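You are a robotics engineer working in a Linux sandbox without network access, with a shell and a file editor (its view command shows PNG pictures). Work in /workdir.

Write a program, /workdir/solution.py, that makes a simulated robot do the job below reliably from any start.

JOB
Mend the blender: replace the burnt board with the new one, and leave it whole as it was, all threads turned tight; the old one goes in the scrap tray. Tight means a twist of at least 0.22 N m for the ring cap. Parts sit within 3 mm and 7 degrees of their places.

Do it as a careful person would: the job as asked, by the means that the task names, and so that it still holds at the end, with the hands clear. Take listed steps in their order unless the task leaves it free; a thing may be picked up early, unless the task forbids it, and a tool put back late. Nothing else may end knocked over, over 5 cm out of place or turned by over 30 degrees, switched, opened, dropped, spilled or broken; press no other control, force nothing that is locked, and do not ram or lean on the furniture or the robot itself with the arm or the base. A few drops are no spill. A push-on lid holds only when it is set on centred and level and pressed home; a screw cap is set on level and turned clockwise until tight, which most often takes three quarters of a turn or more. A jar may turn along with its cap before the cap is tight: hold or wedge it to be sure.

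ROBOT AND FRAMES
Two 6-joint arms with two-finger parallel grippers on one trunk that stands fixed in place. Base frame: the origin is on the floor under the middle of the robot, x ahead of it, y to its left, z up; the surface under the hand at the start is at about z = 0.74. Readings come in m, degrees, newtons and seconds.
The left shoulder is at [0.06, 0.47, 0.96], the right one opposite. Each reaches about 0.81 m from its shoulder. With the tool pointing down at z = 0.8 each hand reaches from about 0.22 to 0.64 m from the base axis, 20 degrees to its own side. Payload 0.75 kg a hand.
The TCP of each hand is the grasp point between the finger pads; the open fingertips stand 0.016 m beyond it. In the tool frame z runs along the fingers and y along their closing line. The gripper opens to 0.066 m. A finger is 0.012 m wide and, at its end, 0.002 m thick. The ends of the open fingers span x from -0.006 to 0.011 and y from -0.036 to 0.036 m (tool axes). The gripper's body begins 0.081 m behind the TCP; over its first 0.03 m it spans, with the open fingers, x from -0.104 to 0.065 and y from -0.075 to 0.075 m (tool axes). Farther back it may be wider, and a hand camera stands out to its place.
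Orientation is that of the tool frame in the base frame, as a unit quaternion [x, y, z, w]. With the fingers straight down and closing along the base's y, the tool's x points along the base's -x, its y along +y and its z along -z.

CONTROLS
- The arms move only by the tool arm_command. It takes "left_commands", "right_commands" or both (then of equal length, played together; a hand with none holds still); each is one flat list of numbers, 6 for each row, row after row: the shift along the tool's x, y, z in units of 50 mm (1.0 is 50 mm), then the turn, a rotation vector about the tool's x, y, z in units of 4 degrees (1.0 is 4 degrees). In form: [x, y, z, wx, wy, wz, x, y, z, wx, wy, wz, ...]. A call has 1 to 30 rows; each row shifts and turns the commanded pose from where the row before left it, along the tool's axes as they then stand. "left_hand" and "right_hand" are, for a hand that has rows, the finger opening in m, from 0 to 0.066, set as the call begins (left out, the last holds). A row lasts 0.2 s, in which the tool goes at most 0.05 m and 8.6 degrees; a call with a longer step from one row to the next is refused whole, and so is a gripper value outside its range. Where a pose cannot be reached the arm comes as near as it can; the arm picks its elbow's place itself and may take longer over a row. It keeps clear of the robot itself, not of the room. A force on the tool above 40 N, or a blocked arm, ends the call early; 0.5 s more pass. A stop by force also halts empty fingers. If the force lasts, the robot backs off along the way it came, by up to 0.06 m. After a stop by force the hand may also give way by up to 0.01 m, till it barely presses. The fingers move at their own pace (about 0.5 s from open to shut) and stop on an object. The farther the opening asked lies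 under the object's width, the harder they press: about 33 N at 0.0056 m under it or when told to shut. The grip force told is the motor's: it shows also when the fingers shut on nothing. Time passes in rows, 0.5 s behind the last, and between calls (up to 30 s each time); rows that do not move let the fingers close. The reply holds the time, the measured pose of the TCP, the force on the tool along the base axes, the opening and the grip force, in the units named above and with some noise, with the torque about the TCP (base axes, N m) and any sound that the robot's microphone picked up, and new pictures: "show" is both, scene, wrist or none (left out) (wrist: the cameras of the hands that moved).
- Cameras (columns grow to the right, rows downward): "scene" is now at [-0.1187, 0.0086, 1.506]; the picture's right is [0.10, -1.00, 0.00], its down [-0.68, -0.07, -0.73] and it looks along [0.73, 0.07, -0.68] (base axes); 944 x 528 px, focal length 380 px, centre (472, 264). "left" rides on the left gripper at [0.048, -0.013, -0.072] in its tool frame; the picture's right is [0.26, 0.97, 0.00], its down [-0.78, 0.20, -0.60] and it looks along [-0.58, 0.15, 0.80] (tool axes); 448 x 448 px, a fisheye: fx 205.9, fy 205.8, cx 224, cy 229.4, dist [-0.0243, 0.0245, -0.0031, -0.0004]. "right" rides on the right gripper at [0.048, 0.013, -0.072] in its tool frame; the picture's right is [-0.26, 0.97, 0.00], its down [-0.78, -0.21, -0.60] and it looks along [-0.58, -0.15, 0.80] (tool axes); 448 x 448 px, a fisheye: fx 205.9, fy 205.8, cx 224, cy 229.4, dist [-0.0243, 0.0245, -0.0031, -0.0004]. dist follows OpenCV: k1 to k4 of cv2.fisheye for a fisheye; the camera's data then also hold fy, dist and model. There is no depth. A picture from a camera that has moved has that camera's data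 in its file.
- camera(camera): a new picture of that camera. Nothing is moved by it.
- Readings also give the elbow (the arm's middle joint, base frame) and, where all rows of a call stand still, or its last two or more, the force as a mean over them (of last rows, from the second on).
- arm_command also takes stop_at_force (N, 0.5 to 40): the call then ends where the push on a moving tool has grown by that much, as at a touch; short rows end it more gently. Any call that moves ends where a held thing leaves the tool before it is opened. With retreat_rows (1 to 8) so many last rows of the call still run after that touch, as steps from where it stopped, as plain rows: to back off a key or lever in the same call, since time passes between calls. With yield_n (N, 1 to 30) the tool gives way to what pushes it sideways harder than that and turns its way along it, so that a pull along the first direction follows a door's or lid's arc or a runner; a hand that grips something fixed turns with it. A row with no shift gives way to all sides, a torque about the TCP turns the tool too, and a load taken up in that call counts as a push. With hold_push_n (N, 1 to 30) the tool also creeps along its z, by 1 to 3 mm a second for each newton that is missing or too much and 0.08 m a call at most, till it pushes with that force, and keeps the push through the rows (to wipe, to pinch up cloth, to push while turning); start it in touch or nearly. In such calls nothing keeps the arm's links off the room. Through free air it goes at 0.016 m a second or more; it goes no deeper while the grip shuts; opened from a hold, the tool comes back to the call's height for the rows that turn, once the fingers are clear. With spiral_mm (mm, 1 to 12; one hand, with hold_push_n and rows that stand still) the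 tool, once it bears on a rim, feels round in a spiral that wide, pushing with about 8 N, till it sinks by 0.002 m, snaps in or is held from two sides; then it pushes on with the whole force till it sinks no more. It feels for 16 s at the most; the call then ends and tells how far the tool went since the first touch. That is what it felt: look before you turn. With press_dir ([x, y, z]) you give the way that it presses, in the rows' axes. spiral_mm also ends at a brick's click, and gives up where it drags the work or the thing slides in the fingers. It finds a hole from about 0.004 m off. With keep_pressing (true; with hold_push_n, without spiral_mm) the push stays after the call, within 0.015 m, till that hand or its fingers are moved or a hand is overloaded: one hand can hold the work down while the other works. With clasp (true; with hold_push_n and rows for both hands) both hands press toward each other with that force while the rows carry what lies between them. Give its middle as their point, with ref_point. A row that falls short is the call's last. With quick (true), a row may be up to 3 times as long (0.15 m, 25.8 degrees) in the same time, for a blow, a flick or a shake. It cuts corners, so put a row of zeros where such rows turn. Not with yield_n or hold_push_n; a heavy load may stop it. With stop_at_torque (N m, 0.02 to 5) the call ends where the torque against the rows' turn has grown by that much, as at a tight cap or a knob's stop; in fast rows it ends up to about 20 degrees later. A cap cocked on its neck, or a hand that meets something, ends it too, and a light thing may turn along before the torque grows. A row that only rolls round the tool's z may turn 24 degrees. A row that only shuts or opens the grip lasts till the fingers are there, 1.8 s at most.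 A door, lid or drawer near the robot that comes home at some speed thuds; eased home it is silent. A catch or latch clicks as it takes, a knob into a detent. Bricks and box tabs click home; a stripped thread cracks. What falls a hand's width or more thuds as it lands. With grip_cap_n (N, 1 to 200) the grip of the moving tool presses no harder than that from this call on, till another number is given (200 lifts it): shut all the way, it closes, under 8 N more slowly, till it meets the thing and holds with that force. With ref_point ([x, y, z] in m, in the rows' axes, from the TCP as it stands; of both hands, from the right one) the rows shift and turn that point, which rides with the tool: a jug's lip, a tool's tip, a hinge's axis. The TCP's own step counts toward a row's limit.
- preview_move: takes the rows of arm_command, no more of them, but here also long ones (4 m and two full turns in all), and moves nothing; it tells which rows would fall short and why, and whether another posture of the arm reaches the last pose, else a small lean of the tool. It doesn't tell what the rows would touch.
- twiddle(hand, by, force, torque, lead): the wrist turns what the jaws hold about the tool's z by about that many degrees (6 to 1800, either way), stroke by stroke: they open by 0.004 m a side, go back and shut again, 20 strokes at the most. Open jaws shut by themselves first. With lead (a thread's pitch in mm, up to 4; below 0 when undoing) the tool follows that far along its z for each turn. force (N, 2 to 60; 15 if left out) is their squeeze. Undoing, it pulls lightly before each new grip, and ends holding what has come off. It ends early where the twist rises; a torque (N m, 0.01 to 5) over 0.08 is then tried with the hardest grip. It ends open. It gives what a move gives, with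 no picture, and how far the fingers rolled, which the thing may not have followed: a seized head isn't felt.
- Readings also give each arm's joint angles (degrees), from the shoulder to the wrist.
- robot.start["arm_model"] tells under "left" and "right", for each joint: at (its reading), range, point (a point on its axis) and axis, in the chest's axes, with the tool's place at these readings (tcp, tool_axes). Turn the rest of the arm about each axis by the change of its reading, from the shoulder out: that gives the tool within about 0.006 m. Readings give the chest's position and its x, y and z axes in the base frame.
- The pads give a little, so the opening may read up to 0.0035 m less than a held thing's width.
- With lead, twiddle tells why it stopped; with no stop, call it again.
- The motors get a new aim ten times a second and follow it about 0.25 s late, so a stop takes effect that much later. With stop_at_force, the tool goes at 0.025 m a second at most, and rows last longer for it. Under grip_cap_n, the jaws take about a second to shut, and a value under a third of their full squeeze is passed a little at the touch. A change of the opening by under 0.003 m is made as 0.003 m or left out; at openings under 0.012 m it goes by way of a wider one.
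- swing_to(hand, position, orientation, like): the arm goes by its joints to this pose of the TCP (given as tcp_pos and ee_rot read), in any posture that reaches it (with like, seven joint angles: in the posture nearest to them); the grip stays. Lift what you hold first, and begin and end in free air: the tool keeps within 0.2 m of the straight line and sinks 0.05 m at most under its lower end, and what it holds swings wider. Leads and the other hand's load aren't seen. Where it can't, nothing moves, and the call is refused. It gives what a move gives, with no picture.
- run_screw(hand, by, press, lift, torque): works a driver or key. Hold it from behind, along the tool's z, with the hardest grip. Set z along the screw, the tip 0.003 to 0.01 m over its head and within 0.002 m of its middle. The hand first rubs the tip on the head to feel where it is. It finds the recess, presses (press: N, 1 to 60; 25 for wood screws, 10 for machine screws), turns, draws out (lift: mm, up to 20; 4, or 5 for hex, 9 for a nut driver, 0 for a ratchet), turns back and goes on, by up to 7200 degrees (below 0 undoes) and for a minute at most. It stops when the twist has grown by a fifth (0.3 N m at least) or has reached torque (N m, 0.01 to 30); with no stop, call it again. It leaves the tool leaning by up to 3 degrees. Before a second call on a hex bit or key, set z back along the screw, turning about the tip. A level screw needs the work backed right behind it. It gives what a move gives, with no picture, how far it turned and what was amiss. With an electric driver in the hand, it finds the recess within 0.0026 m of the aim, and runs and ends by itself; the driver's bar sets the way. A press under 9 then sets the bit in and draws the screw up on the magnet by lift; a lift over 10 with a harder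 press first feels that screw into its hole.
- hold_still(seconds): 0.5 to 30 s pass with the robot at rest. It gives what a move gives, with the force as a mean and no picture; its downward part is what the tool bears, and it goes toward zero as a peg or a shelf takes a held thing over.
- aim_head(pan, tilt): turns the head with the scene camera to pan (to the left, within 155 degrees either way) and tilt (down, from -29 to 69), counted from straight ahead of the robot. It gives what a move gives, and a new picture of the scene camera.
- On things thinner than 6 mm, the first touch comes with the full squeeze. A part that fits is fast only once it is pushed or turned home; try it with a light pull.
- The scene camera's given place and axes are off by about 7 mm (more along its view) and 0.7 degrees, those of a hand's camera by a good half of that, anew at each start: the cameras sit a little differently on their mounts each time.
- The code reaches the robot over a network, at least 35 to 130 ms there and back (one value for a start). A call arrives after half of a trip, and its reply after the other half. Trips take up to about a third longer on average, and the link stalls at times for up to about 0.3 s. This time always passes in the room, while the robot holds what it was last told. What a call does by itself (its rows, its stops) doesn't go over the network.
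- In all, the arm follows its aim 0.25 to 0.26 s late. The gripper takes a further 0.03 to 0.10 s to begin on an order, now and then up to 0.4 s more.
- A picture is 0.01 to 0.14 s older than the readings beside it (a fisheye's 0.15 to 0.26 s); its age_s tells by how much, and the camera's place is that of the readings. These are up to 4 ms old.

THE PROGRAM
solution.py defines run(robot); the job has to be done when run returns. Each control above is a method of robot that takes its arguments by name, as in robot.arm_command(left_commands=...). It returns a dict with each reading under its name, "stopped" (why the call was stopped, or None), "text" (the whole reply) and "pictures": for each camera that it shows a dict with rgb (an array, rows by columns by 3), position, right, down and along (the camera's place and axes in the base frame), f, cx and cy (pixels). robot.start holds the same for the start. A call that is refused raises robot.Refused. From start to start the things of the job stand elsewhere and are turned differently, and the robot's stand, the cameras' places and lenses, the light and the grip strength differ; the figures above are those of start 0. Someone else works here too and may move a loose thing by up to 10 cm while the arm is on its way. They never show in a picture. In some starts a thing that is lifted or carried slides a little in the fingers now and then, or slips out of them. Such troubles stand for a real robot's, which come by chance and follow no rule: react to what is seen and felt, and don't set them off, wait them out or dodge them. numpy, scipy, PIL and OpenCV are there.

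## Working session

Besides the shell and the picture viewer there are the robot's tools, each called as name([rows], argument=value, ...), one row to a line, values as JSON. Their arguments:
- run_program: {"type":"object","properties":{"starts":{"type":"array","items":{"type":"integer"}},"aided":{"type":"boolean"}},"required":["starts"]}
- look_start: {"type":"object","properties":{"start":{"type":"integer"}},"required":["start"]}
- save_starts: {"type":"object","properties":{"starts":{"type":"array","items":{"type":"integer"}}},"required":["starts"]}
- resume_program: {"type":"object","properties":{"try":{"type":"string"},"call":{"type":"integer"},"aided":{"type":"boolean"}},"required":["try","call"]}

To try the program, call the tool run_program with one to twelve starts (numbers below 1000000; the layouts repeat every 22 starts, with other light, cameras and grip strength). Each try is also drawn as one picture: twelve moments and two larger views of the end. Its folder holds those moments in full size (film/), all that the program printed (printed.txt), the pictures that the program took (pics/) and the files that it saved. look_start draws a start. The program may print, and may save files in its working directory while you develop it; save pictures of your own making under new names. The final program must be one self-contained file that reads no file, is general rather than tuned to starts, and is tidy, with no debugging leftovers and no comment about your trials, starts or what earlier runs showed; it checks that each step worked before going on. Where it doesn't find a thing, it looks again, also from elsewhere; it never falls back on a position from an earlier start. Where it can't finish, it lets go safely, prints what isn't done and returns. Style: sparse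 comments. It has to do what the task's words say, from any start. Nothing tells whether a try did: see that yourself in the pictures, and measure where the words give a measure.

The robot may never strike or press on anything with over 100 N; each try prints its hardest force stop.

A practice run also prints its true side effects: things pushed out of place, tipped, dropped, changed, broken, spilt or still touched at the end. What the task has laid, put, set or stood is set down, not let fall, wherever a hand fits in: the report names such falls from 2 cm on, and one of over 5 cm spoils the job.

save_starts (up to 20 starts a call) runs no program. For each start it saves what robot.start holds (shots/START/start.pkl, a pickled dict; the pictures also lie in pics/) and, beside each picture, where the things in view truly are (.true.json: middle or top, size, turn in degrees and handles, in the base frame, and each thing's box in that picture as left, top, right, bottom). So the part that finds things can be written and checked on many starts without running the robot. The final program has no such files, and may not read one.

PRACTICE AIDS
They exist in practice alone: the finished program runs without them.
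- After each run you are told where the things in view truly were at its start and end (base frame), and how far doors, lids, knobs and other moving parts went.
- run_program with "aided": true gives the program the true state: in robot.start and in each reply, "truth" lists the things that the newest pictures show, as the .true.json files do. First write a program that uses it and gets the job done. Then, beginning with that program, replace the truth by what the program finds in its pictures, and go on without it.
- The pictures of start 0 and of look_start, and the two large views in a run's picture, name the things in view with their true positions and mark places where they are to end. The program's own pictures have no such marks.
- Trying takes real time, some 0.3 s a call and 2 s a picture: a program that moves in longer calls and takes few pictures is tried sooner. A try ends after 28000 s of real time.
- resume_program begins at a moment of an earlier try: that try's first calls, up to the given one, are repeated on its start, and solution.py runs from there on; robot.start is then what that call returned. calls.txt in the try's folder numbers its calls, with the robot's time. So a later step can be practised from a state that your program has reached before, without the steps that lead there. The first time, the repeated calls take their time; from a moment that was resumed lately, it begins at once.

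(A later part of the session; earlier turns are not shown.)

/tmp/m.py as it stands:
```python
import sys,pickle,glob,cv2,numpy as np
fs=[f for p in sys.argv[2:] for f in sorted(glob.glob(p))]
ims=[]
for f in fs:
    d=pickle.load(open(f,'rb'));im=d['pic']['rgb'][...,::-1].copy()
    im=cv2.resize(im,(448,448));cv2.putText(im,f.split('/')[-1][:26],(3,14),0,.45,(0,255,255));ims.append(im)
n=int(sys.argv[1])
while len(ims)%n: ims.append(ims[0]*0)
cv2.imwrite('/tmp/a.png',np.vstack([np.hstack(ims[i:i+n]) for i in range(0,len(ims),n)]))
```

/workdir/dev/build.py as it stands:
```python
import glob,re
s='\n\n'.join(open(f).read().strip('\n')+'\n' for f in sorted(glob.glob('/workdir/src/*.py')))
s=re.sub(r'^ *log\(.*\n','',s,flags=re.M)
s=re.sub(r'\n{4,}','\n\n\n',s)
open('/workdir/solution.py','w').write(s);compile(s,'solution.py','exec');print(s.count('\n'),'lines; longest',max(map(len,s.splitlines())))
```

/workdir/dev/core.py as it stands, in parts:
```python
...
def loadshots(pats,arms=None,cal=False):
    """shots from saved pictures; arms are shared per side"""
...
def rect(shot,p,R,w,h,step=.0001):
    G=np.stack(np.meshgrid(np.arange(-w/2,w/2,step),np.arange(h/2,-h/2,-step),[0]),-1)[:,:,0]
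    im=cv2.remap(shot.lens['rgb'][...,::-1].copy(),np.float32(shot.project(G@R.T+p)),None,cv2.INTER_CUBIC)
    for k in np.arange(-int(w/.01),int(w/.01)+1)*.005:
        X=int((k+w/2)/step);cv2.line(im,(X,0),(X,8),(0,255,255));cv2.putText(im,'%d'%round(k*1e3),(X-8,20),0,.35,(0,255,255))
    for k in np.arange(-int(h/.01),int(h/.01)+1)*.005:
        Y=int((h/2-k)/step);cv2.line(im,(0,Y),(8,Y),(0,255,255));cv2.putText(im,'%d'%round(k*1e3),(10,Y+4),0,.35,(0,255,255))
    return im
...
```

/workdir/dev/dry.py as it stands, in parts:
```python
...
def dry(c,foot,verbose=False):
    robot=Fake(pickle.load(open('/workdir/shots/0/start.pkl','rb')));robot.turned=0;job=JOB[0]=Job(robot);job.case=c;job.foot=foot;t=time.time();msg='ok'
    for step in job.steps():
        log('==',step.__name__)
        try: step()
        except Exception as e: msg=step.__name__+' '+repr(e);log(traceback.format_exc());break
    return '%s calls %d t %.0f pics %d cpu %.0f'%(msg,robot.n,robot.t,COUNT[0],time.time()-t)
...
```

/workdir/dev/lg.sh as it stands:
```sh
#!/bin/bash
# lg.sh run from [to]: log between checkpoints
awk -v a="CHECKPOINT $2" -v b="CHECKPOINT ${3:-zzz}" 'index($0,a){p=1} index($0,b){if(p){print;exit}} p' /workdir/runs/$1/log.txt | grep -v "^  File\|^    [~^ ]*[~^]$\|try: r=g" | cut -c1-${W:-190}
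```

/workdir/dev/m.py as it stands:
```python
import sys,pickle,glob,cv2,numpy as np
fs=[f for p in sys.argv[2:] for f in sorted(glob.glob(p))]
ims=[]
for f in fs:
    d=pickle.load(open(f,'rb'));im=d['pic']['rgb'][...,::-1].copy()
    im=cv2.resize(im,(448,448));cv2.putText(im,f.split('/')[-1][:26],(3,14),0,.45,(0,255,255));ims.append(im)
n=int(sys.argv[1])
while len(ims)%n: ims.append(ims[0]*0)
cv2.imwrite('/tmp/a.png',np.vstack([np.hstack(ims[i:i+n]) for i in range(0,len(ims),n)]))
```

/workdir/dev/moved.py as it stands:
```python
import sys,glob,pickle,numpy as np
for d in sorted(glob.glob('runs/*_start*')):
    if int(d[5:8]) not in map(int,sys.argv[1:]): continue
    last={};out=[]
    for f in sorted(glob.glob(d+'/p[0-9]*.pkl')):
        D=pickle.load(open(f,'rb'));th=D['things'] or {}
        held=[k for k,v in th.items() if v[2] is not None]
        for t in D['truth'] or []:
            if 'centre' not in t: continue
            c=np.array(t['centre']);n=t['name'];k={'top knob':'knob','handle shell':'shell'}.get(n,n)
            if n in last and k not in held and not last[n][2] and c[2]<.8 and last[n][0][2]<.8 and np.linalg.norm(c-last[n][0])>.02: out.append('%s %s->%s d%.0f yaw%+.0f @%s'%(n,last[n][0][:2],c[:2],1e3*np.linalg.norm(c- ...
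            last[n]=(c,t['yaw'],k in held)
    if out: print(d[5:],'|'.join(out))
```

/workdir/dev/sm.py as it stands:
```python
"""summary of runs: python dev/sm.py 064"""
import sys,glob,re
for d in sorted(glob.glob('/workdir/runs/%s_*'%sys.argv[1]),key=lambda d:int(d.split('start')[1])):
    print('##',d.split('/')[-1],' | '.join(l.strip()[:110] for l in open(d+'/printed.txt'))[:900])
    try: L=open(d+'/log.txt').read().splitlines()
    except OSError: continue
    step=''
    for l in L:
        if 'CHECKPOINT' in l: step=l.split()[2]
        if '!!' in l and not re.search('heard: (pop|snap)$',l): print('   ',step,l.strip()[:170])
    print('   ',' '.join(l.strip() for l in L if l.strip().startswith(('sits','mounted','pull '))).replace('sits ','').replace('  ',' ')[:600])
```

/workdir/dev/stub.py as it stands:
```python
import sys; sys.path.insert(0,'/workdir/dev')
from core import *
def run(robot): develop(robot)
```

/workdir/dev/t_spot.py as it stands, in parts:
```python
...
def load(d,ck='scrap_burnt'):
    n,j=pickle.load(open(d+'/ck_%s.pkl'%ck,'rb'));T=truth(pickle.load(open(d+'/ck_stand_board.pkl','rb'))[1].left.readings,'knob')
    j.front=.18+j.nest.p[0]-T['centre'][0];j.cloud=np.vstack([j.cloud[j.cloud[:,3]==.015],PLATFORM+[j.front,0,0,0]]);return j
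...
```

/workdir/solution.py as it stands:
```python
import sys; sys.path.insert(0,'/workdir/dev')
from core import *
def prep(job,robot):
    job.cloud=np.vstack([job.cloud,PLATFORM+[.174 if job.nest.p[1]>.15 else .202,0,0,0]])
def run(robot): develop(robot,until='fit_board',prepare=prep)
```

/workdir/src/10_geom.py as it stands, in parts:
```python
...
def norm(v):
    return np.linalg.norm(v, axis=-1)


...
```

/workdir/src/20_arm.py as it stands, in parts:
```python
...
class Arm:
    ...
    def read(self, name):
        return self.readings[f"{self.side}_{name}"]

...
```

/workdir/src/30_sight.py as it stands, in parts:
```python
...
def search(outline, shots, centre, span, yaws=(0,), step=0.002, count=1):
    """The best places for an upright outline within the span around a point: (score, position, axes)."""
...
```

```bash
cd /workdir && for r in 078_start148 079_start149; do W=175 dev/lg.sh $r scrap_burnt | grep  "take \|grip -> . (0,)\|lower ->\|check_hold ->\|let_go ->\|inspect -> .* burnt\|glance -> .* burnt"; echo; done
```

```text
  inspect -> True burnt board (311.7 67.6 741.5)[yaw -80.3 z [  0.   0. -90.]] TRUE [0.318, 0.072, 0.745] yaw 10.0 tilt 90 z [0.74, 0.75]
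  inspect -> True burnt board (313.7 67.9 738.7)[yaw -79.9 z [ -0.   0. -90.]] TRUE [0.318, 0.072, 0.745] yaw 10.0 tilt 90 z [0.74, 0.75]
take burnt board (313.7 67.9 738.7)[yaw -79.9 z [ -0.   0. -90.]] TRUE [0.318, 0.072, 0.745] yaw 10.0 tilt 90 z [0.74, 0.75]
  inspect -> False burnt board (313.7 67.9 738.7)[yaw -79.9 z [ -0.   0. -90.]] TRUE [0.232, 0.054, 0.745] yaw 8.0 tilt 90 z [0.74, 0.75]
  inspect -> True burnt board (225.5 49.8 740.9)[yaw -82.3 z [  0.   0. -90.]] TRUE [0.232, 0.054, 0.745] yaw 8.0 tilt 90 z [0.74, 0.75]
take burnt board (225.5 49.8 740.9)[yaw -82.3 z [  0.   0. -90.]] TRUE [0.232, 0.054, 0.745] yaw 8.0 tilt 90 z [0.74, 0.75]
  glance -> None burnt board (226.3 50.4 741.5)[yaw -83.1 z [  0.1   0.1 -89.8]] TRUE [0.232, 0.054, 0.745] yaw 8.0 tilt 90 z [0.74, 0.75]
  lower -> (0.9)
  grip -> l (0,) 0.0509 26.0N
take -> None burnt board (226.3 50.4 741.5)[yaw -83.1 z [  0.1   0.1 -89.8]] TRUE [0.232, 0.054, 0.745] yaw 8.0 tilt 90 z [0.74, 0.75]
  check_hold ->  burnt board (339.7 9.0 793.8)[yaw -119.6 z [  1.1   1.3 -88.3]] TRUE [0.345, 0.014, 0.798] yaw -29.0 tilt 90 z [0.793, 0.803] grasp (0.3 0.3 -5.2)
  lower -> (0.7)
  let_go -> None burnt board (340.0 10.0 740.8)[yaw -120.0 z [  0.   0. -90.]] TRUE [0.346, 0.014, 0.745] yaw -29.0 tilt 90 z [0.74, 0.75]
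  inspect -> True burnt board (341.7 9.4 739.2)[yaw -119.4 z [  0.   0. -90.]] TRUE [0.346, 0.014, 0.745] yaw -29.0 tilt 90 z [0.74, 0.75]
take burnt board (341.7 9.4 739.2)[yaw -119.4 z [  0.   0. -90.]] TRUE [0.346, 0.014, 0.745] yaw -29.0 tilt 90 z [0.74, 0.75]
  glance -> None burnt board (341.9 9.7 739.9)[yaw -119.3 z [ -0.1   0.  -89.9]] TRUE [0.346, 0.014, 0.745] yaw -29.0 tilt 90 z [0.74, 0.75]
  lower -> (1.0)
  grip -> r (0,) 0.0289 26.1N
take -> None burnt board (341.9 9.7 739.9)[yaw -119.3 z [ -0.1   0.  -89.9]] TRUE [0.346, 0.015, 0.745] yaw -29.0 tilt 90 z [0.74, 0.75]
  check_hold ->  burnt board (458.4 -131.5 801.2)[yaw 71.1 z [ -3.7   1.1 -86.2]] TRUE [0.463, -0.126, 0.806] yaw 161.0 tilt 87 z [0.799, 0.812] grasp (-16.9 -0.0 -3.7)
  lower -> (-0.3)
  let_go -> None burnt board (455.1 -136.0 744.8)[yaw 70.6 z [  0.   0. -90.]] TRUE [0.461, -0.129, 0.749] yaw 161.0 tilt 90 z [0.744, 0.754]
  inspect -> True burnt board (456.1 -134.7 742.5)[yaw 70.6 z [  0.   0. -90.]] TRUE [0.461, -0.129, 0.749] yaw 161.0 tilt 90 z [0.744, 0.754]

  inspect -> True burnt board (251.0 40.0 741.5)[yaw 160.1 z [ -0.  -0. -90.]] TRUE [0.228, 0.034, 0.745] yaw -111.0 tilt 90 z [0.74, 0.75]
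  inspect -> False burnt board (251.0 40.0 741.5)[yaw 160.1 z [ -0.  -0. -90.]] TRUE [0.188, 0.094, 0.745] yaw -108.0 tilt 90 z [0.74, 0.75]
  inspect -> True burnt board (209.7 103.2 740.6)[yaw 161.7 z [  0.   0. -90.]] TRUE [0.188, 0.094, 0.745] yaw -108.0 tilt 90 z [0.74, 0.75]
  inspect -> True burnt board (211.7 99.6 740.5)[yaw -16.7 z [  0.   0. -90.]] TRUE [0.188, 0.094, 0.745] yaw -108.0 tilt 90 z [0.74, 0.75]
take burnt board (211.7 99.6 740.5)[yaw -16.7 z [  0.   0. -90.]] TRUE [0.188, 0.094, 0.745] yaw -108.0 tilt 90 z [0.74, 0.75]
  glance -> None burnt board (211.4 98.8 740.8)[yaw -17.3 z [ -0.1   0.  -89.9]] TRUE [0.188, 0.094, 0.745] yaw -108.0 tilt 90 z [0.74, 0.75]
  lower -> (1.3)
  grip -> l (0,) 0.0249 30.0N
take -> None burnt board (211.4 98.8 740.8)[yaw -17.3 z [ -0.1   0.  -89.9]] TRUE [0.187, 0.089, 0.745] yaw -91.0 tilt 90 z [0.74, 0.751]
  check_hold ->  burnt board (313.1 -12.9 773.7)[yaw 100.1 z [  1.5  -0.6 -88.4]] TRUE [0.289, -0.022, 0.777] yaw 27.0 tilt 88 z [0.771, 0.783] grasp (13.9 -4.5 -8.8)
  lower -> (0.9)
  let_go -> None burnt board (310.0 -20.0 740.8)[yaw 100.0 z [  0.   0. -90.]] TRUE [0.288, -0.033, 0.745] yaw 27.0 tilt 90 z [0.74, 0.75]
  inspect -> True burnt board (309.1 -24.0 740.2)[yaw -63.1 z [ -0.   0. -90.]] TRUE [0.288, -0.033, 0.745] yaw 27.0 tilt 90 z [0.74, 0.75]
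take burnt board (309.1 -24.0 740.2)[yaw -63.1 z [ -0.   0. -90.]] TRUE [0.288, -0.033, 0.745] yaw 27.0 tilt 90 z [0.74, 0.75]
  glance -> None burnt board (308.9 -23.6 740.7)[yaw -63.2 z [  0.2   0.  -89.8]] TRUE [0.288, -0.033, 0.745] yaw 27.0 tilt 90 z [0.74, 0.75]
  lower -> (1.1)
  grip -> r (0,) 0.0289 29.9N
take -> None burnt board (308.9 -23.6 740.7)[yaw -63.2 z [  0.2   0.  -89.8]] TRUE [0.288, -0.033, 0.745] yaw 27.0 tilt 90 z [0.74, 0.751]
  check_hold ->  burnt board (435.8 -166.9 796.0)[yaw 38.8 z [  7.3   4.8 -81.2]] TRUE [0.413, -0.178, 0.804] yaw 130.0 tilt 91 z [0.799, 0.81] grasp (-17.0 1.4 -10.5)
  lower -> (-4.5)
  let_go -> None burnt board (431.3 -170.4 744.8)[yaw 40.4 z [  0.   0. -90.]] TRUE [0.412, -0.18, 0.749] yaw 132.0 tilt 90 z [0.744, 0.754]
  inspect -> True burnt board (432.6 -171.0 743.4)[yaw 42.3 z [  0.  -0. -90.]] TRUE [0.412, -0.18, 0.749] yaw 132.0 tilt 90 z [0.744, 0.754]
```

```bash
cd /workdir
cp dev/stub.py solution.py
```

```text
(no output)
```

run_program(starts=[154,155,157,158,159,160,161,163,166,167,169,171], aided=true)

```text
start 154: the program ran to its end; ended at 1975 s after 1017 calls; force stops 0; side effects: none; picture: runs/080_start154/film.png
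truly, at the start (base frame, m): new board middle [0.519, -0.025, 0.744], turned 36.0 degrees; handle shell middle [0.42, 0.07, 0.903], turned -90.0 degrees; ring cap middle [0.42, 0.07, 0.947], turned -90.0 degrees; top knob middle [0.42, 0.07, 0.96], turned -90.0 degrees; scrap tray top [0.46, -0.23, 0.744], turned -90.0 degrees; blender body middle [0.42, 0.07, 0.854], turned -90.0 degrees; board block middle [0.48, 0.27, 0.748], turned -90.0 degrees; scrap tray middle [0.46, -0.23, 0.757], turned -90.0 degrees
truly, at the end (base frame, m): handle shell middle [0.42, 0.07, 0.903], turned -88.0 degrees; ring cap middle [0.42, 0.07, 0.947], turned 54.0 degrees; top knob middle [0.42, 0.07, 0.96], turned -90.0 degrees; burnt board middle [0.464, -0.23, 0.749], turned 121.0 degrees; scrap tray top [0.461, -0.232, 0.744], turned -90.0 degrees
DONE 1974.7 1017 100

start 155: the program ran to its end; ended at 2039 s after 1030 calls; force stops 0; side effects: none; picture: runs/080_start155/film.png
truly, at the start (base frame, m): new board middle [0.456, -0.014, 0.744], turned -156.0 degrees; handle shell middle [0.47, 0.12, 0.903], turned -90.0 degrees; ring cap middle [0.47, 0.12, 0.947], turned -90.0 degrees; top knob middle [0.47, 0.12, 0.96], turned -90.0 degrees; scrap tray top [0.51, -0.18, 0.744], turned -90.0 degrees; blender body middle [0.47, 0.12, 0.854], turned -90.0 degrees; scrap tray middle [0.51, -0.18, 0.757], turned -90.0 degrees
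truly, at the end (base frame, m): handle shell middle [0.469, 0.12, 0.903], turned -88.0 degrees; ring cap middle [0.47, 0.12, 0.947], turned 48.0 degrees; top knob middle [0.47, 0.12, 0.96], turned -90.0 degrees; burnt board middle [0.512, -0.184, 0.749], turned 124.0 degrees; scrap tray top [0.51, -0.18, 0.744], turned -90.0 degrees; board block middle [0.528, 0.32, 0.748], turned -91.0 degrees
DONE 2039.3 1030 101

start 157: the program ran to its end; ended at 1976 s after 1054 calls; force stops 0; side effects: none; picture: runs/080_start157/film.png
truly, at the start (base frame, m): new board middle [0.637, 0.375, 0.744], turned 8.0 degrees; handle shell middle [0.52, 0.17, 0.903], turned -90.0 degrees; ring cap middle [0.52, 0.17, 0.947], turned -90.0 degrees; top knob middle [0.52, 0.17, 0.96], turned -90.0 degrees; scrap tray top [0.56, -0.13, 0.744], turned -90.0 degrees; blender body middle [0.52, 0.17, 0.854], turned -90.0 degrees
truly, at the end (base frame, m): handle shell middle [0.52, 0.17, 0.903], turned -91.0 degrees; ring cap middle [0.52, 0.17, 0.947], turned 56.0 degrees; top knob middle [0.52, 0.17, 0.96], turned -91.0 degrees; burnt board middle [0.561, -0.127, 0.749], turned -114.0 degrees; scrap tray top [0.56, -0.13, 0.744], turned -90.0 degrees; board block middle [0.579, 0.37, 0.748], turned -91.0 degrees
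stand_board: the new board is not where it was
DONE 1975.9 1054 110

start 158: the program ran to its end; ended at 2043 s after 1056 calls; force stops 0; side effects: none; picture: runs/080_start158/film.png
truly, at the start (base frame, m): new board middle [0.637, 0.351, 0.75], turned -114.0 degrees; handle shell middle [0.52, 0.17, 0.903], turned -90.0 degrees; ring cap middle [0.52, 0.17, 0.947], turned -90.0 degrees; top knob middle [0.52, 0.17, 0.96], turned -90.0 degrees; scrap tray top [0.56, -0.13, 0.744], turned -90.0 degrees; blender body middle [0.52, 0.17, 0.854], turned -90.0 degrees
truly, at the end (base frame, m): handle shell middle [0.52, 0.17, 0.903], turned -93.0 degrees; ring cap middle [0.52, 0.17, 0.947], turned 61.0 degrees; top knob middle [0.52, 0.17, 0.96], turned -90.0 degrees; burnt board middle [0.561, -0.129, 0.749], turned -175.0 degrees; scrap tray top [0.56, -0.13, 0.744], turned -90.0 degrees
DONE 2042.8 1056 103

start 159: the program ran to its end; ended at 1947 s after 1010 calls; force stops 0; side effects: none; picture: runs/080_start159/film.png
truly, at the start (base frame, m): new board middle [0.654, 0.311, 0.744], turned 85.0 degrees; handle shell middle [0.47, 0.12, 0.903], turned -90.0 degrees; ring cap middle [0.47, 0.12, 0.947], turned -90.0 degrees; top knob middle [0.47, 0.12, 0.96], turned -90.0 degrees; scrap tray top [0.51, -0.18, 0.744], turned -90.0 degrees; blender body middle [0.47, 0.12, 0.854], turned -90.0 degrees; scrap tray middle [0.51, -0.18, 0.757], turned -90.0 degrees; board block middle [0.53, 0.32, 0.748], turned -90.0 degrees
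truly, at the end (base frame, m): handle shell middle [0.47, 0.12, 0.903], turned -88.0 degrees; ring cap middle [0.47, 0.12, 0.947], turned 50.0 degrees; top knob middle [0.47, 0.12, 0.96], turned -90.0 degrees; burnt board middle [0.51, -0.181, 0.749], turned 126.0 degrees; scrap tray top [0.511, -0.18, 0.744], turned -90.0 degrees; board block middle [0.529, 0.32, 0.748], turned -91.0 degrees
DONE 1947.0 1010 100

start 160: the program ran to its end; ended at 2301 s after 1124 calls; force stops 0; side effects: none; picture: runs/080_start160/film.png
truly, at the start (base frame, m): new board middle [0.481, 0.225, 0.744], turned 4.0 degrees; handle shell middle [0.42, 0.12, 0.903], turned -90.0 degrees; ring cap middle [0.42, 0.12, 0.947], turned -90.0 degrees; top knob middle [0.42, 0.12, 0.96], turned -90.0 degrees; scrap tray top [0.46, -0.18, 0.744], turned -90.0 degrees; blender body middle [0.42, 0.12, 0.854], turned -90.0 degrees; board block middle [0.48, 0.32, 0.748], turned -90.0 degrees; scrap tray middle [0.46, -0.18, 0.757], turned -90.0 degrees
truly, at the end (base frame, m): handle shell middle [0.42, 0.119, 0.903], turned -88.0 degrees; ring cap middle [0.42, 0.12, 0.947], turned 21.0 degrees; top knob middle [0.42, 0.12, 0.96], turned -90.0 degrees; burnt board middle [0.459, -0.18, 0.749], turned 126.0 degrees; scrap tray top [0.46, -0.18, 0.744], turned -90.0 degrees; board block middle [0.481, 0.32, 0.748], turned -91.0 degrees
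scrap_burnt: the burnt board is not where it was
DONE 2300.8 1124 112

start 161: the program ran to its end; ended at 2041 s after 1026 calls; force stops 0; side effects: none; picture: runs/080_start161/film.png
truly, at the start (base frame, m): new board middle [0.534, 0.157, 0.744], turned -180.0 degrees; handle shell middle [0.42, 0.12, 0.903], turned -90.0 degrees; ring cap middle [0.42, 0.12, 0.947], turned -90.0 degrees; top knob middle [0.42, 0.12, 0.96], turned -90.0 degrees; scrap tray top [0.46, -0.18, 0.744], turned -90.0 degrees; blender body middle [0.42, 0.12, 0.854], turned -90.0 degrees; scrap tray middle [0.46, -0.18, 0.757], turned -90.0 degrees; board block middle [0.48, 0.32, 0.748], turned -90.0 degrees
truly, at the end (base frame, m): handle shell middle [0.419, 0.12, 0.903], turned -90.0 degrees; ring cap middle [0.42, 0.12, 0.947], turned 70.0 degrees; top knob middle [0.42, 0.12, 0.96], turned -90.0 degrees; burnt board middle [0.46, -0.182, 0.749], turned 129.0 degrees; scrap tray top [0.46, -0.18, 0.744], turned -90.0 degrees; board block middle [0.48, 0.32, 0.748], turned -91.0 degrees
DONE 2040.6 1026 102

start 163: the program ran to its end; ended at 1895 s after 999 calls; force stops 0; side effects: none; picture: runs/080_start163/film.png
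truly, at the start (base frame, m): new board middle [0.51, 0.174, 0.744], turned -121.0 degrees; handle shell middle [0.47, 0.07, 0.903], turned -90.0 degrees; ring cap middle [0.47, 0.07, 0.947], turned -90.0 degrees; top knob middle [0.47, 0.07, 0.96], turned -90.0 degrees; scrap tray top [0.51, -0.23, 0.744], turned -90.0 degrees; blender body middle [0.47, 0.07, 0.854], turned -90.0 degrees; board block middle [0.53, 0.27, 0.748], turned -90.0 degrees
truly, at the end (base frame, m): handle shell middle [0.47, 0.07, 0.903], turned -96.0 degrees; ring cap middle [0.47, 0.07, 0.947], turned 72.0 degrees; top knob middle [0.47, 0.07, 0.96], turned -90.0 degrees; burnt board middle [0.515, -0.227, 0.749], turned 118.0 degrees; scrap tray top [0.51, -0.23, 0.744], turned -90.0 degrees
DONE 1895.2 999 98

start 166: the program ran to its end; ended at 2049 s after 1021 calls; force stops 0; side effects: none; picture: runs/080_start166/film.png
truly, at the start (base frame, m): new board middle [0.395, 0.411, 0.744], turned 113.0 degrees; handle shell middle [0.42, 0.22, 0.903], turned -90.0 degrees; ring cap middle [0.42, 0.22, 0.947], turned -90.0 degrees; top knob middle [0.42, 0.22, 0.96], turned -90.0 degrees; scrap tray top [0.46, -0.08, 0.744], turned -90.0 degrees; blender body middle [0.42, 0.22, 0.854], turned -90.0 degrees; board block middle [0.48, 0.42, 0.748], turned -90.0 degrees
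truly, at the end (base frame, m): handle shell middle [0.42, 0.22, 0.903], turned -91.0 degrees; ring cap middle [0.42, 0.22, 0.947], turned 34.0 degrees; top knob middle [0.42, 0.22, 0.96], turned -90.0 degrees; burnt board middle [0.46, -0.076, 0.749], turned 86.0 degrees; scrap tray top [0.46, -0.08, 0.744], turned -90.0 degrees; board block middle [0.476, 0.42, 0.748], turned -91.0 degrees; blender body middle [0.42, 0.22, 0.854], turned -90.0 degrees
scrap_burnt: the burnt board is not where it was
DONE 2048.9 1021 105

start 167: the program ran to its end; ended at 2006 s after 1033 calls; force stops 0; side effects: none; picture: runs/080_start167/film.png
truly, at the start (base frame, m): new board middle [0.515, 0.181, 0.744], turned -76.0 degrees; handle shell middle [0.42, 0.12, 0.903], turned -90.0 degrees; ring cap middle [0.42, 0.12, 0.947], turned -90.0 degrees; top knob middle [0.42, 0.12, 0.96], turned -90.0 degrees; scrap tray top [0.46, -0.18, 0.744], turned -90.0 degrees; blender body middle [0.42, 0.12, 0.854], turned -90.0 degrees; board block middle [0.48, 0.32, 0.748], turned -90.0 degrees; scrap tray middle [0.46, -0.18, 0.757], turned -90.0 degrees
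truly, at the end (base frame, m): handle shell middle [0.42, 0.12, 0.903], turned -89.0 degrees; ring cap middle [0.42, 0.12, 0.947], turned 56.0 degrees; top knob middle [0.42, 0.12, 0.96], turned -99.0 degrees; burnt board middle [0.462, -0.179, 0.749], turned 125.0 degrees; scrap tray top [0.46, -0.18, 0.744], turned -90.0 degrees; board block middle [0.479, 0.32, 0.748], turned -90.0 degrees
DONE 2006.0 1033 102

start 169: the program ran to its end; ended at 2008 s after 1036 calls; force stops 0; side effects: none; picture: runs/080_start169/film.png
truly, at the start (base frame, m): new board middle [0.301, 0.239, 0.744], turned -10.0 degrees; handle shell middle [0.42, 0.12, 0.903], turned -90.0 degrees; ring cap middle [0.42, 0.12, 0.947], turned -90.0 degrees; top knob middle [0.42, 0.12, 0.96], turned -90.0 degrees; scrap tray top [0.46, -0.18, 0.744], turned -90.0 degrees; blender body middle [0.42, 0.12, 0.854], turned -90.0 degrees; board block middle [0.48, 0.32, 0.748], turned -90.0 degrees; scrap tray middle [0.46, -0.18, 0.757], turned -90.0 degrees
truly, at the end (base frame, m): handle shell middle [0.42, 0.12, 0.903], turned -89.0 degrees; ring cap middle [0.42, 0.12, 0.947], turned -134.0 degrees; top knob middle [0.42, 0.12, 0.96], turned -91.0 degrees; burnt board middle [0.462, -0.18, 0.749], turned 126.0 degrees; scrap tray top [0.46, -0.18, 0.744], turned -90.0 degrees; board block middle [0.48, 0.32, 0.748], turned -91.0 degrees
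remove_ring: left arm: stopped in row 25 (left hand): the held thing left the tool; the commanded pose is now the measured one
DONE 2007.7 1036 100

start 171: the program ran to its end; ended at 2044 s after 1027 calls; force stops 0; side effects: none; picture: runs/080_start171/film.png
truly, at the start (base frame, m): new board middle [0.364, -0.015, 0.744], turned 169.0 degrees; handle shell middle [0.37, 0.12, 0.903], turned -90.0 degrees; ring cap middle [0.37, 0.12, 0.947], turned -90.0 degrees; top knob middle [0.37, 0.12, 0.96], turned -90.0 degrees; scrap tray top [0.41, -0.18, 0.744], turned -90.0 degrees; blender body middle [0.37, 0.12, 0.854], turned -90.0 degrees; scrap tray middle [0.41, -0.18, 0.757], turned -90.0 degrees; board block middle [0.43, 0.32, 0.748], turned -90.0 degrees
truly, at the end (base frame, m): handle shell middle [0.37, 0.12, 0.903], turned -88.0 degrees; ring cap middle [0.37, 0.12, 0.947], turned 71.0 degrees; top knob middle [0.37, 0.12, 0.96], turned -87.0 degrees; burnt board middle [0.416, -0.175, 0.749], turned 128.0 degrees; scrap tray top [0.41, -0.18, 0.744], turned -90.0 degrees; board block middle [0.429, 0.32, 0.748], turned -91.0 degrees
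DONE 2043.8 1027 103
```

```bash
cd /workdir && cat > dev/yaws.py <<'EOF'
"""shell / body / knob yaw over the closing steps"""
import sys,glob,pickle,re,numpy as np
sys.path.insert(0,'dev');import core
for n in sys.argv[1:]:
  for d in sorted(glob.glob(f'runs/{n}_*')):
    out=d[5:].replace('start','')
    seq=[];last=None;on=False
    for f in sorted(glob.glob(d+'/p[0-9]*.pkl')):
        D=pickle.load(open(f,'rb'));T={t['name']:t for t in D['truth'] or [] if 'centre' in t};s=T.get('handle shell')
        if s and s['centre'][2]<.8: on=True
        if on and s and .89<s['centre'][2]<.91:
            v='%d/%s'%(s['yaw']+90,'%d'%(T['blender body']['yaw']+90) if 'blender body' in T else '')
            if v!=last: seq.append(D['tag'][:2]+D['tag'].split('-')[-1][:2]+':'+v)
            last=v
    print(out,' '.join(seq)[:200],'knob %d'%(T['top knob']['yaw']+90) if 'top knob' in T else '')
EOF
python dev/yaws.py 077 080; python dev/sm.py 080 | grep -v "pull\|##" | cut -c1-150; python - <<'EOF'
import pickle,glob
f=sorted(glob.glob('/workdir/runs/080_start163/p[0-9]*.pkl'))[-1]
for t in pickle.load(open(f,'rb'))['truth']: print(t)
EOF
```

```text
077_132 insh:1/3 insh:4/2 inri:4/ chri:4/2 inri:3/1 inri:1/-1 knob 0
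077_134 insh:2/2 insh:1/-1 knob 0
077_135 insh:1/2 insh:0/3 inri:-1/3 inri:-7/-2 knob 0
077_136 insh:6/3 insh:-1/2 inri:-7/-1 knob -1
077_140 insh:5/3 insh:0/2 inri:-3/0 knob 0
077_141 insh:6/2 insh:3/3 inri:3/ chri:3/3 inri:2/3 inri:-1/0 knob 1
077_142 insh:3/3 insh:0/0 knob -2
077_143 insh:-6/2 insh:267/-1 insh:180/-2 insh:92/-1 insh:6/-2 insh:1/0 inri:-1/-1 knob -1
077_146 insh:2/2 insh:1/0 inri:0/-1 knob 0
077_148  knob 53
077_149  knob 54
077_151 insh:4/2 insh:2/3 inri:2/ chri:2/3 inri:-1/0 knob -2
080_154 insh:3/2 insh:4/0 inri:4/ chri:4/0 inri:2/-1 knob 0
080_155 insh:4/2 insh:3/0 inri:3/ inri:3/0 inri:2/0 knob 0
080_157 insh:-2/1 insh:2/3 inri:-1/0 knob -1
080_158 insh:7/2 insh:1/3 inri:-3/-1 knob 0
080_159 insh:1/2 insh:2/0 inri:2/-1 inkn:2/0 knob 0
080_160 insh:1/3 insh:2/-1 knob 0
080_161 insh:3/3 insh:2/1 inri:0/-1 knob 0
080_163 insh:4/2 insh:3/3 inri:3/ chri:3/3 inri:2/3 inri:-6/-1 knob 0
080_166 insh:0/2 insh:0/0 inri:0/ chri:0/0 inri:-1/0 knob 0
080_167 insh:6/2 insh:2/0 inri:1/-1 knob -9
080_169 insh:-1/0 insh:1/0 inri:1/-1 knob -1
080_171 insh:5/3 insh:2/0 inri:2/ chri:2/0 inri:2/-1 inri:3/-1 inkn:2/-1 knob 3
    remove_ring !! stopped stopped in row 25 (left hand): the held thing left the tool; the commanded pose is now the measured one
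{'name': 'new board', 'centre': [0.459, 0.07, 0.899], 'size': [0.03, 0.01, 0.052], 'yaw': -91.0, 'tilt': 2, 'foot_top_z': [0.873, 0.925]}
{'name': 'handle shell', 'centre': [0.47, 0.07, 0.903], 'size': [0.056, 0.055, 0.075], 'yaw': -96.0, 'tilt': 0, 'foot_top_z': [0.866, 0.941]}
{'name': 'ring cap', 'centre': [0.47, 0.07, 0.947], 'size': [0.05, 0.05, 0.012], 'yaw': 72.0, 'tilt': 0, 'foot_top_z': [0.941, 0.953]}
{'name': 'top knob', 'centre': [0.47, 0.07, 0.96], 'size': [0.038, 0.038, 0.013], 'yaw': -90.0, 'tilt': 0, 'foot_top_z': [0.954, 0.967]}
{'name': 'burnt board', 'centre': [0.515, -0.227, 0.749], 'size': [0.03, 0.01, 0.052], 'yaw': 118.0, 'tilt': 90, 'foot_top_z': [0.744, 0.754]}
{'name': 'scrap tray', 'top': [0.51, -0.23, 0.744], 'size': [0.15, 0.11], 'yaw': -90.0}
{'name': 'blender body', 'centre': [0.47, 0.07, 0.854], 'size': [0.057, 0.057, 0.217], 'yaw': -91.0, 'tilt': 0, 'foot_top_z': [0.746, 0.963]}
{'name': 'board block', 'centre': [0.528, 0.27, 0.748], 'size': [0.07, 0.044, 0.017], 'yaw': -91.0, 'tilt': 0, 'foot_top_z': [0.74, 0.757]}
{'name': 'scrap tray', 'centre': [0.51, -0.23, 0.757], 'size': [0.16, 0.12, 0.035], 'yaw': -90.0, 'tilt': 0, 'foot_top_z': [0.74, 0.775]}
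```

```bash
cd /workdir && W=170 dev/lg.sh 077_start136 fit_ring fit_knob | grep "wind\|let_go ->\|sits" | tail -22; cat > dev/turns.py <<'EOF'
import sys,glob,re,numpy as np
for n in sys.argv[1:]:
  for d in sorted(glob.glob(f'runs/{n}_*')):
    L=open(d+'/log.txt').read().split('CHECKPOINT fit_ring')
    if len(L)<2: continue
    L=L[1].split('CHECKPOINT')[0].splitlines()
    w=[l for l in L if l.strip().startswith('wind ->')]
    y=[float(m.group(1)) for m in (re.search(r'yaw (-?[\d.]+)',l) for l in w) if m]
    T=[(float(re.search(r'T6 (\S+)',l).group(1)),float(re.search(r'lag6 (\S+)',l).group(1))) for l in w]
    u=np.degrees(np.unwrap(np.radians(y)))
    print(d[5:],'first %d total %d'%(y[0],u[-1]-u[0]),'peaks',[t for t in T if abs(t[0])>.4][-4:])
EOF
python dev/turns.py 077 080
```

```text
wind ->  yaw 118.0 tiltyaw -98.0 tilt 44 40 off (-0.3 -0.7 1.9) F [14.3, -11.5, 2.5] Tz 0.10 T6 -0.08 lag6 0.3 w 0.0506
wind ->  yaw 114.0 tiltyaw -98.0 tilt 40 36 off (-0.3 -0.8 1.9) F [14.1, -11.1, 2.8] Tz 0.06 T6 -0.05 lag6 0.2 w 0.0506
wind ->  yaw 111.0 tiltyaw -98.0 tilt 36 32 off (-0.6 -0.7 1.9) F [14.4, -10.6, 3.7] Tz 0.06 T6 -0.04 lag6 0.6 w 0.0506
wind ->  yaw 106.0 tiltyaw -98.0 tilt 32 28 off (-0.6 -0.8 1.9) F [11.9, -8.6, -0.2] Tz 0.09 T6 -0.08 lag6 0.3 w 0.0506
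wind ->  yaw 102.0 tiltyaw -98.0 tilt 28 24 off (-0.7 -1.0 1.9) F [14.5, -11.3, 2.7] Tz 0.08 T6 -0.06 lag6 0.3 w 0.0506
wind ->  yaw 99.0 tilt yaw -98.0 tilt 24 20 off (-0.4 -0.9 1.9) F [11.4, -8.5, 1.1] Tz 0.04 T6 -0.03 lag6 0.5 w 0.0506
wind ->  yaw 94.0 tilt yaw -98.0 tilt 20 16 off (-0.4 -0.9 1.9) F [13.4, -10.1, 2.9] Tz 0.05 T6 -0.04 lag6 0.4 w 0.0506
wind ->  yaw 91.0 tilt yaw -98.0 tilt 16 12 off (-0.9 -0.5 1.5) F [14.3, -10.0, 4.7] Tz 0.03 T6 -0.03 lag6 0.5 w 0.0506
wind ->  yaw 87.0 tilt yaw -98.0 tilt 12 8 off (-0.5 -0.2 1.5) F [11.9, -8.8, 0.7] Tz 0.08 T6 -0.08 lag6 0.3 w 0.0506
wind ->  yaw 83.0 tilt yaw -98.0 tilt 8 4 off (-1.0 -0.4 1.5) F [13.8, -9.3, 4.1] Tz 0.08 T6 -0.12 lag6 0.6 w 0.0506
wind ->  yaw 79.0 tilt yaw -98.0 tilt 4 0 off (-0.7 -1.0 1.8) F [-12.6, 6.2, -0.2] Tz 0.02 T6 -0.04 lag6 0.6 w 0.0506
wind ->  yaw 75.0 tilt yaw -98.0 tilt 0 -4 off (-0.1 -0.7 1.7) F [-9.3, 4.6, 0.9] Tz 0.09 T6 -0.10 lag6 0.5 w 0.0506
wind -> yaw 71.0 tilt 0yaw -98.0 tilt -4 -8 off (-0.7 0.2 1.5) F [1.4, -2.1, -6.0] Tz 0.13 T6 -0.16 lag6 1.0 w 0.0506
wind -> ] yaw 68.0 tiltyaw -98.0 tilt -8 -12 off (0.1 -0.7 1.6) F [-13.1, 7.3, 0.2] Tz 0.20 T6 -0.19 lag6 1.0 w 0.0506
wind -> yaw 67.0 tilt 0yaw -99.0 tilt -12 -16 off (-0.3 0.0 1.7) F [-3.7, 0.6, 4.7] Tz 0.23 T6 -0.21 lag6 1.2 w 0.0501
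wind -> yaw 67.0 tilt 0 yaw -99.0 tilt-16 -20 off (0.0 -0.1 1.5) F [-1.9, 1.1, 4.1] Tz 0.26 T6 -0.25 lag6 1.2 w 0.0495
wind -> yaw 66.0 tilt 0 yaw -99.0 tilt-20 -24 off (0.2 -0.3 1.4) F [-8.6, 3.8, 1.8] Tz 0.73 T6 -0.72 lag6 2.8 w 0.0492
wind -> yaw 67.0 tilt 0 yaw -98.0 tilt-24 60 off (-0.0 0.7 0.0) F [-6.7, 5.8, 0.2] Tz 0.01 T6 -0.00 lag6 -0.4 w 0.0660
wind ->  yaw 66.0 tilt  yaw -99.0 tilt60 56 off (-0.8 1.1 -4.0) F [11.2, -9.8, -0.5] Tz 0.62 T6 -0.57 lag6 2.7 w 0.0508
wind ->  yaw 69.0 tilt  yaw -97.0 tilt59 61 off (-0.5 0.0 -3.7) F [-14.5, 10.3, -1.0] Tz -0.04 T6 -0.02 lag6 -0.4 w 0.0508
let_go -> None ring cap (525.5 171.9 952.2)[yaw -32.7 z [-0.1 -0.1 89.9]] TRUE [0.52, 0.17, 0.947] yaw 69.0 tilt 0 z [0.941, 0.953]
sits ring cap (-0.4 0.9 0.1)
077_start132 first 66 total -736 peaks [(-0.42, 1.6), (-0.45, 2.3), (-0.49, 2.2)]
077_start134 first 64 total -1074 peaks [(-0.41, 1.7), (-0.52, 2.2), (-0.54, 2.3)]
077_start135 first 67 total -733 peaks [(-0.51, 2.3), (-0.42, 1.8), (-0.53, 2.2)]
077_start136 first 67 total -1078 peaks [(-0.6, 2.6), (-0.72, 2.8), (-0.57, 2.7)]
077_start140 first 68 total -1091 peaks [(-0.42, 1.7), (-0.49, 1.6)]
077_start141 first 58 total -1077 peaks [(-0.46, 2.1), (-0.5, 1.9)]
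077_start142 first 64 total -714 peaks [(-0.46, 1.6), (-0.52, 1.8)]
077_start143 first 64 total -727 peaks [(-0.45, 1.8), (-0.51, 2.0)]
077_start146 first 59 total -728 peaks [(-0.5, 2.0), (-0.44, 2.1)]
077_start151 first 60 total -1106 peaks [(-0.43, 1.7), (-0.45, 1.8)]
080_start154 first 64 total -1090 peaks [(-0.51, 2.1), (-0.53, 2.3)]
080_start155 first 59 total -1091 peaks [(-0.46, 1.8), (-0.48, 2.1)]
080_start157 first 67 total -1091 peaks [(-0.44, 1.5), (-0.42, 2.0)]
080_start158 first 62 total -1081 peaks [(-0.56, 2.4), (-0.62, 2.7)]
080_start159 first 61 total -1091 peaks [(-0.52, 2.1), (-0.59, 2.5)]
080_start160 first 66 total -1125 peaks [(-0.44, 2.0), (-0.55, 2.2), (-0.56, 2.0)]
080_start161 first 65 total -715 peaks [(-0.47, 1.9), (-0.55, 2.3)]
080_start163 first 57 total -1065 peaks [(-0.95, 3.7), (-0.61, 2.5)]
080_start166 first 65 total -1111 peaks [(-0.42, 1.6), (-0.45, 1.7)]
080_start167 first 64 total -728 peaks [(-0.44, 1.9), (-0.49, 1.9)]
080_start169 first -121 total -1093 peaks [(-0.45, 2.1), (-0.49, 2.3)]
080_start171 first 64 total -1073 peaks [(-0.46, 2.0), (-0.52, 2.1)]
```

```bash
cd /workdir && (W=200 dev/lg.sh 080_start167 remove_knob remove_ring; W=200 dev/lg.sh 080_start167 fit_knob) | grep "TRUE\|heard\|pull\|lower ->" | grep -v "^ *inspect knob\|glance knob\|^ *take knob\|find ->\|put ->" | cut -c1-165; python dev/m.py 3 'runs/080_start167/p*inspect-knob*'
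```

```text
  inspect -> True knob (416.8 119.7 966.5)[yaw -0.1 z [-0. -0. 90.]] TRUE [0.42, 0.12, 0.96] yaw -90.0 tilt 0 z [0.954, 0.967]
  glance -> None knob (416.8 120.0 966.5)[yaw -44.5 z [ 0.  0. 90.]] TRUE [0.42, 0.12, 0.96] yaw -90.0 tilt 0 z [0.954, 0.967]
  lower -> (-0.7)
take -> None knob (416.8 120.0 966.5)[yaw -44.5 z [ 0.  0. 90.]] TRUE [0.42, 0.12, 0.96] yaw -90.0 tilt 0 z [0.954, 0.967]
pull_off knob grasp (-0.4 0.1 -5.8)
  !! heard: pop
pull_off -> True knob (416.8 120.0 966.5)[yaw -44.5 z [ 0.  0. 90.]] TRUE [0.419, 0.122, 0.986] yaw -93.0 tilt 0 z [0.98, 0.993] grasp (-0.4 0.1 -5.8)
  check_hold ->  knob (433.2 520.0 801.9)[yaw 7.5 z [ 1.4  0.3 88.6]] TRUE [0.437, 0.521, 0.795] yaw -43.0 tilt 2 z [0.787, 0.802] grasp (0.5 0.0 -3.0)
  lower -> (0.7)
  let_go -> None knob (430.0 520.0 753.0)[yaw 7.7 z [ 0.  0. 90.]] TRUE [0.434, 0.521, 0.746] yaw -43.0 tilt 0 z [0.74, 0.753]
  inspect -> False knob (430.0 520.0 753.0)[yaw 7.7 z [ 0.  0. 90.]] TRUE [0.49, 0.464, 0.746] yaw -55.0 tilt 0 z [0.74, 0.753]
  inspect -> True knob (487.6 463.0 751.7)[yaw 7.7 z [ 0. -0. 90.]] TRUE [0.49, 0.464, 0.746] yaw -55.0 tilt 0 z [0.74, 0.753]
  glance -> None knob (487.6 463.5 751.9)[yaw -0.9 z [ 0. -0. 90.]] TRUE [0.49, 0.464, 0.746] yaw -55.0 tilt 0 z [0.74, 0.753]
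  lower -> (-0.3)
take -> None knob (487.6 463.5 751.9)[yaw -0.9 z [ 0. -0. 90.]] TRUE [0.49, 0.464, 0.747] yaw -55.0 tilt 0 z [0.74, 0.753]
check_hold ->  knob (417.4 119.7 995.7)[yaw -44.5 z [ 0.1  0.2 89.8]] TRUE [0.421, 0.12, 0.989] yaw -99.0 tilt 0 z [0.983, 0.996] grasp (0.2 -0.1 -4.9)
  lower -> (0.9)
seat -> None knob (417.4 119.7 995.7)[yaw -44.5 z [ 0.1  0.2 89.8]] TRUE [0.42, 0.119, 0.961] yaw -99.0 tilt 0 z [0.955, 0.968] grasp (0.2 -0.1 -4.9)
let_go -> None knob (417.0 119.3 966.5)[yaw -44.5 z [ 0.  0. 90.]] TRUE [0.42, 0.12, 0.961] yaw -99.0 tilt 0 z [0.955, 0.968]
  inspect -> True knob (416.5 119.1 967.2)[yaw -44.5 z [ 0. -0. 90.]] TRUE [0.42, 0.12, 0.961] yaw -99.0 tilt 0 z [0.955, 0.968]
!! heard: snap
  inspect -> True knob (416.6 119.3 966.1)[yaw -44.5 z [ 0. -0. 90.]] TRUE [0.42, 0.12, 0.96] yaw -99.0 tilt 0 z [0.954, 0.967]
```

```bash
cd /workdir && cat > /tmp/t6.py <<'EOF'
import sys; sys.path.insert(0,'/workdir/dev')
from core import *
ims=[]
for d in('080_start167','080_start157'):
  for s in loadshots('runs/%s/p*take-knob*'%d,cal=True):
    p=s.things['knob'][0];ims.append(rect(s,p,np.eye(3),.05,.05,.00014)[:357,:357])
cv2.imwrite('/tmp/a.png',np.hstack(ims[:4]))
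EOF
python /tmp/t6.py
```

```text
(no output)
```

View /tmp/a.png

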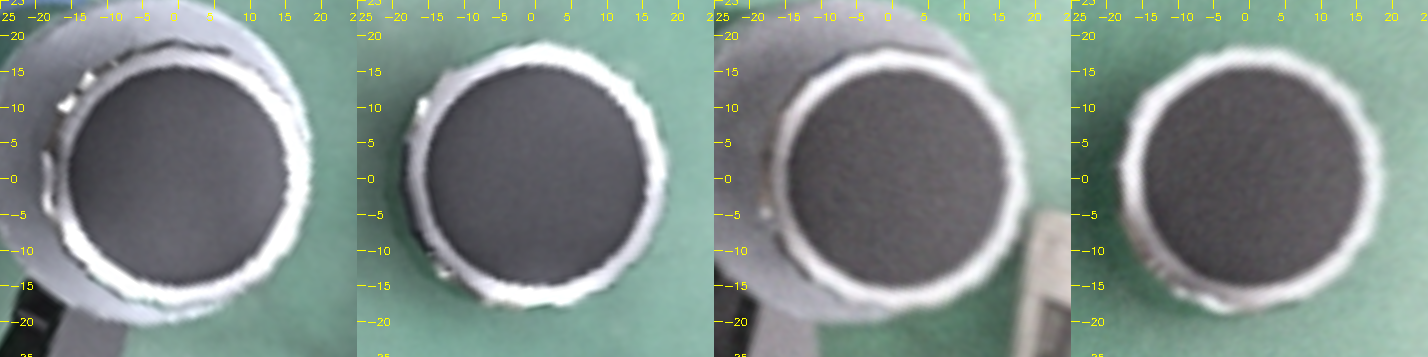

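```bash
cd /workdir && cat > dev/dry3.py <<'EOF'
"""dry runs on made-up layouts"""
import os;os.environ['OMP_NUM_THREADS']=os.environ['OPENBLAS_NUM_THREADS']='1'
from dry import *
from multiprocessing import Pool
def one(a):
    x,y,k=a;rng=np.random.default_rng(int(x*100+y*1e4+k));B=np.array([x,y,.96]);K=B+[.06,.2,0]
    while True:
        N=np.array([rng.uniform(.3,.66),rng.uniform(-.03,.42),.744])
        if norm((N-B)[:2])>.085 and norm((N-K)[:2])>.07 and N[0]>x-.17 and N[1]>y-.15 and not(N[0]>x+.1 and N[1]<y+.03) and norm(N[:2]-[.06,.47])<.66: break
    yaw=rng.uniform(0,360);COUNT[0]=0
    return '%s %s %d %s'%(B[:2],N[:2].round(3),yaw,dry((B,K,N,0,yaw),max(x+.13,N[0]+.06 if N[1]<y+.06 else 0)))
with Pool(2) as P:
    for r in P.imap(one,[(x,y,k) for x,y in eval(sys.argv[1]) for k in range(2)]): print(r,flush=True)
EOF
python dev/dry3.py "[(.37,.07),(.37,.17),(.37,.22),(.47,.22),(.52,.22),(.52,.12),(.52,.07),(.42,.02),(.37,.02),(.57,.22),(.57,.17),(.42,.27),(.32,.12)]"; python dev/build.py; awk 'length>120' solution.py | wc -l; cp dev/stub.py solution.py
```

```text
[0.37 0.07] [0.454 0.365] 130 ok calls 617 t 1478 pics 95 cpu 12
[0.37 0.07] [0.537 0.237] 296 ok calls 617 t 1481 pics 95 cpu 12
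[0.37 0.17] [0.409 0.089] 166 ok calls 645 t 1550 pics 101 cpu 13
[0.37 0.17] [0.58  0.403] 11 ok calls 625 t 1502 pics 97 cpu 12
[0.37 0.22] [0.583 0.281] 294 ok calls 625 t 1503 pics 97 cpu 12
[0.37 0.22] [0.447 0.07 ] 127 ok calls 645 t 1560 pics 101 cpu 12
[0.47 0.22] [0.412 0.152] 206 ok calls 645 t 1547 pics 101 cpu 12
[0.47 0.22] [0.37  0.116] 192 ok calls 645 t 1554 pics 101 cpu 12
[0.52 0.22] [0.435 0.405] 202 ok calls 616 t 1469 pics 96 cpu 11
[0.52 0.22] [0.439 0.083] 141 ok calls 636 t 1520 pics 100 cpu 12
[0.52 0.12] [0.392 0.069] 251 ok calls 625 t 1480 pics 97 cpu 13
[0.52 0.12] [0.419 0.344] 53 ok calls 625 t 1471 pics 97 cpu 12
[0.52 0.07] [ 0.47  -0.023] 344 fit_ring Trouble('the ring cap does not get tight') calls 922 t 2049 pics 94 cpu 12
[0.52 0.07] [0.36  0.073] 52 fit_ring Trouble('the ring cap does not get tight') calls 922 t 2053 pics 94 cpu 12
[0.42 0.02] [0.331 0.362] 150 ok calls 617 t 1443 pics 95 cpu 12
[0.42 0.02] [0.469 0.365] 297 ok calls 617 t 1446 pics 95 cpu 12
[0.37 0.02] [0.375 0.326] 296 ok calls 617 t 1444 pics 95 cpu 12
[0.37 0.02] [0.448 0.354] 343 ok calls 637 t 1491 pics 99 cpu 12
[0.57 0.22] [0.565 0.338] 66 ok calls 636 t 1484 pics 100 cpu 12
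[0.57 0.22] [0.528 0.378] 57 ok calls 616 t 1433 pics 96 cpu 11
[0.57 0.17] [0.477 0.361] 350 ok calls 651 t 1540 pics 103 cpu 13
[0.57 0.17] [0.526 0.322] 136 ok calls 631 t 1491 pics 99 cpu 12
[0.42 0.27] [0.413 0.394] 272 ok calls 616 t 1472 pics 96 cpu 11
[0.42 0.27] [0.505 0.364] 49 ok calls 636 t 1525 pics 100 cpu 12
[0.32 0.12] [0.467 0.384] 159 ok calls 625 t 1522 pics 97 cpu 13
[0.32 0.12] [0.509 0.236] 46 ok calls 645 t 1566 pics 101 cpu 13
1725 lines; longest 140
50
```

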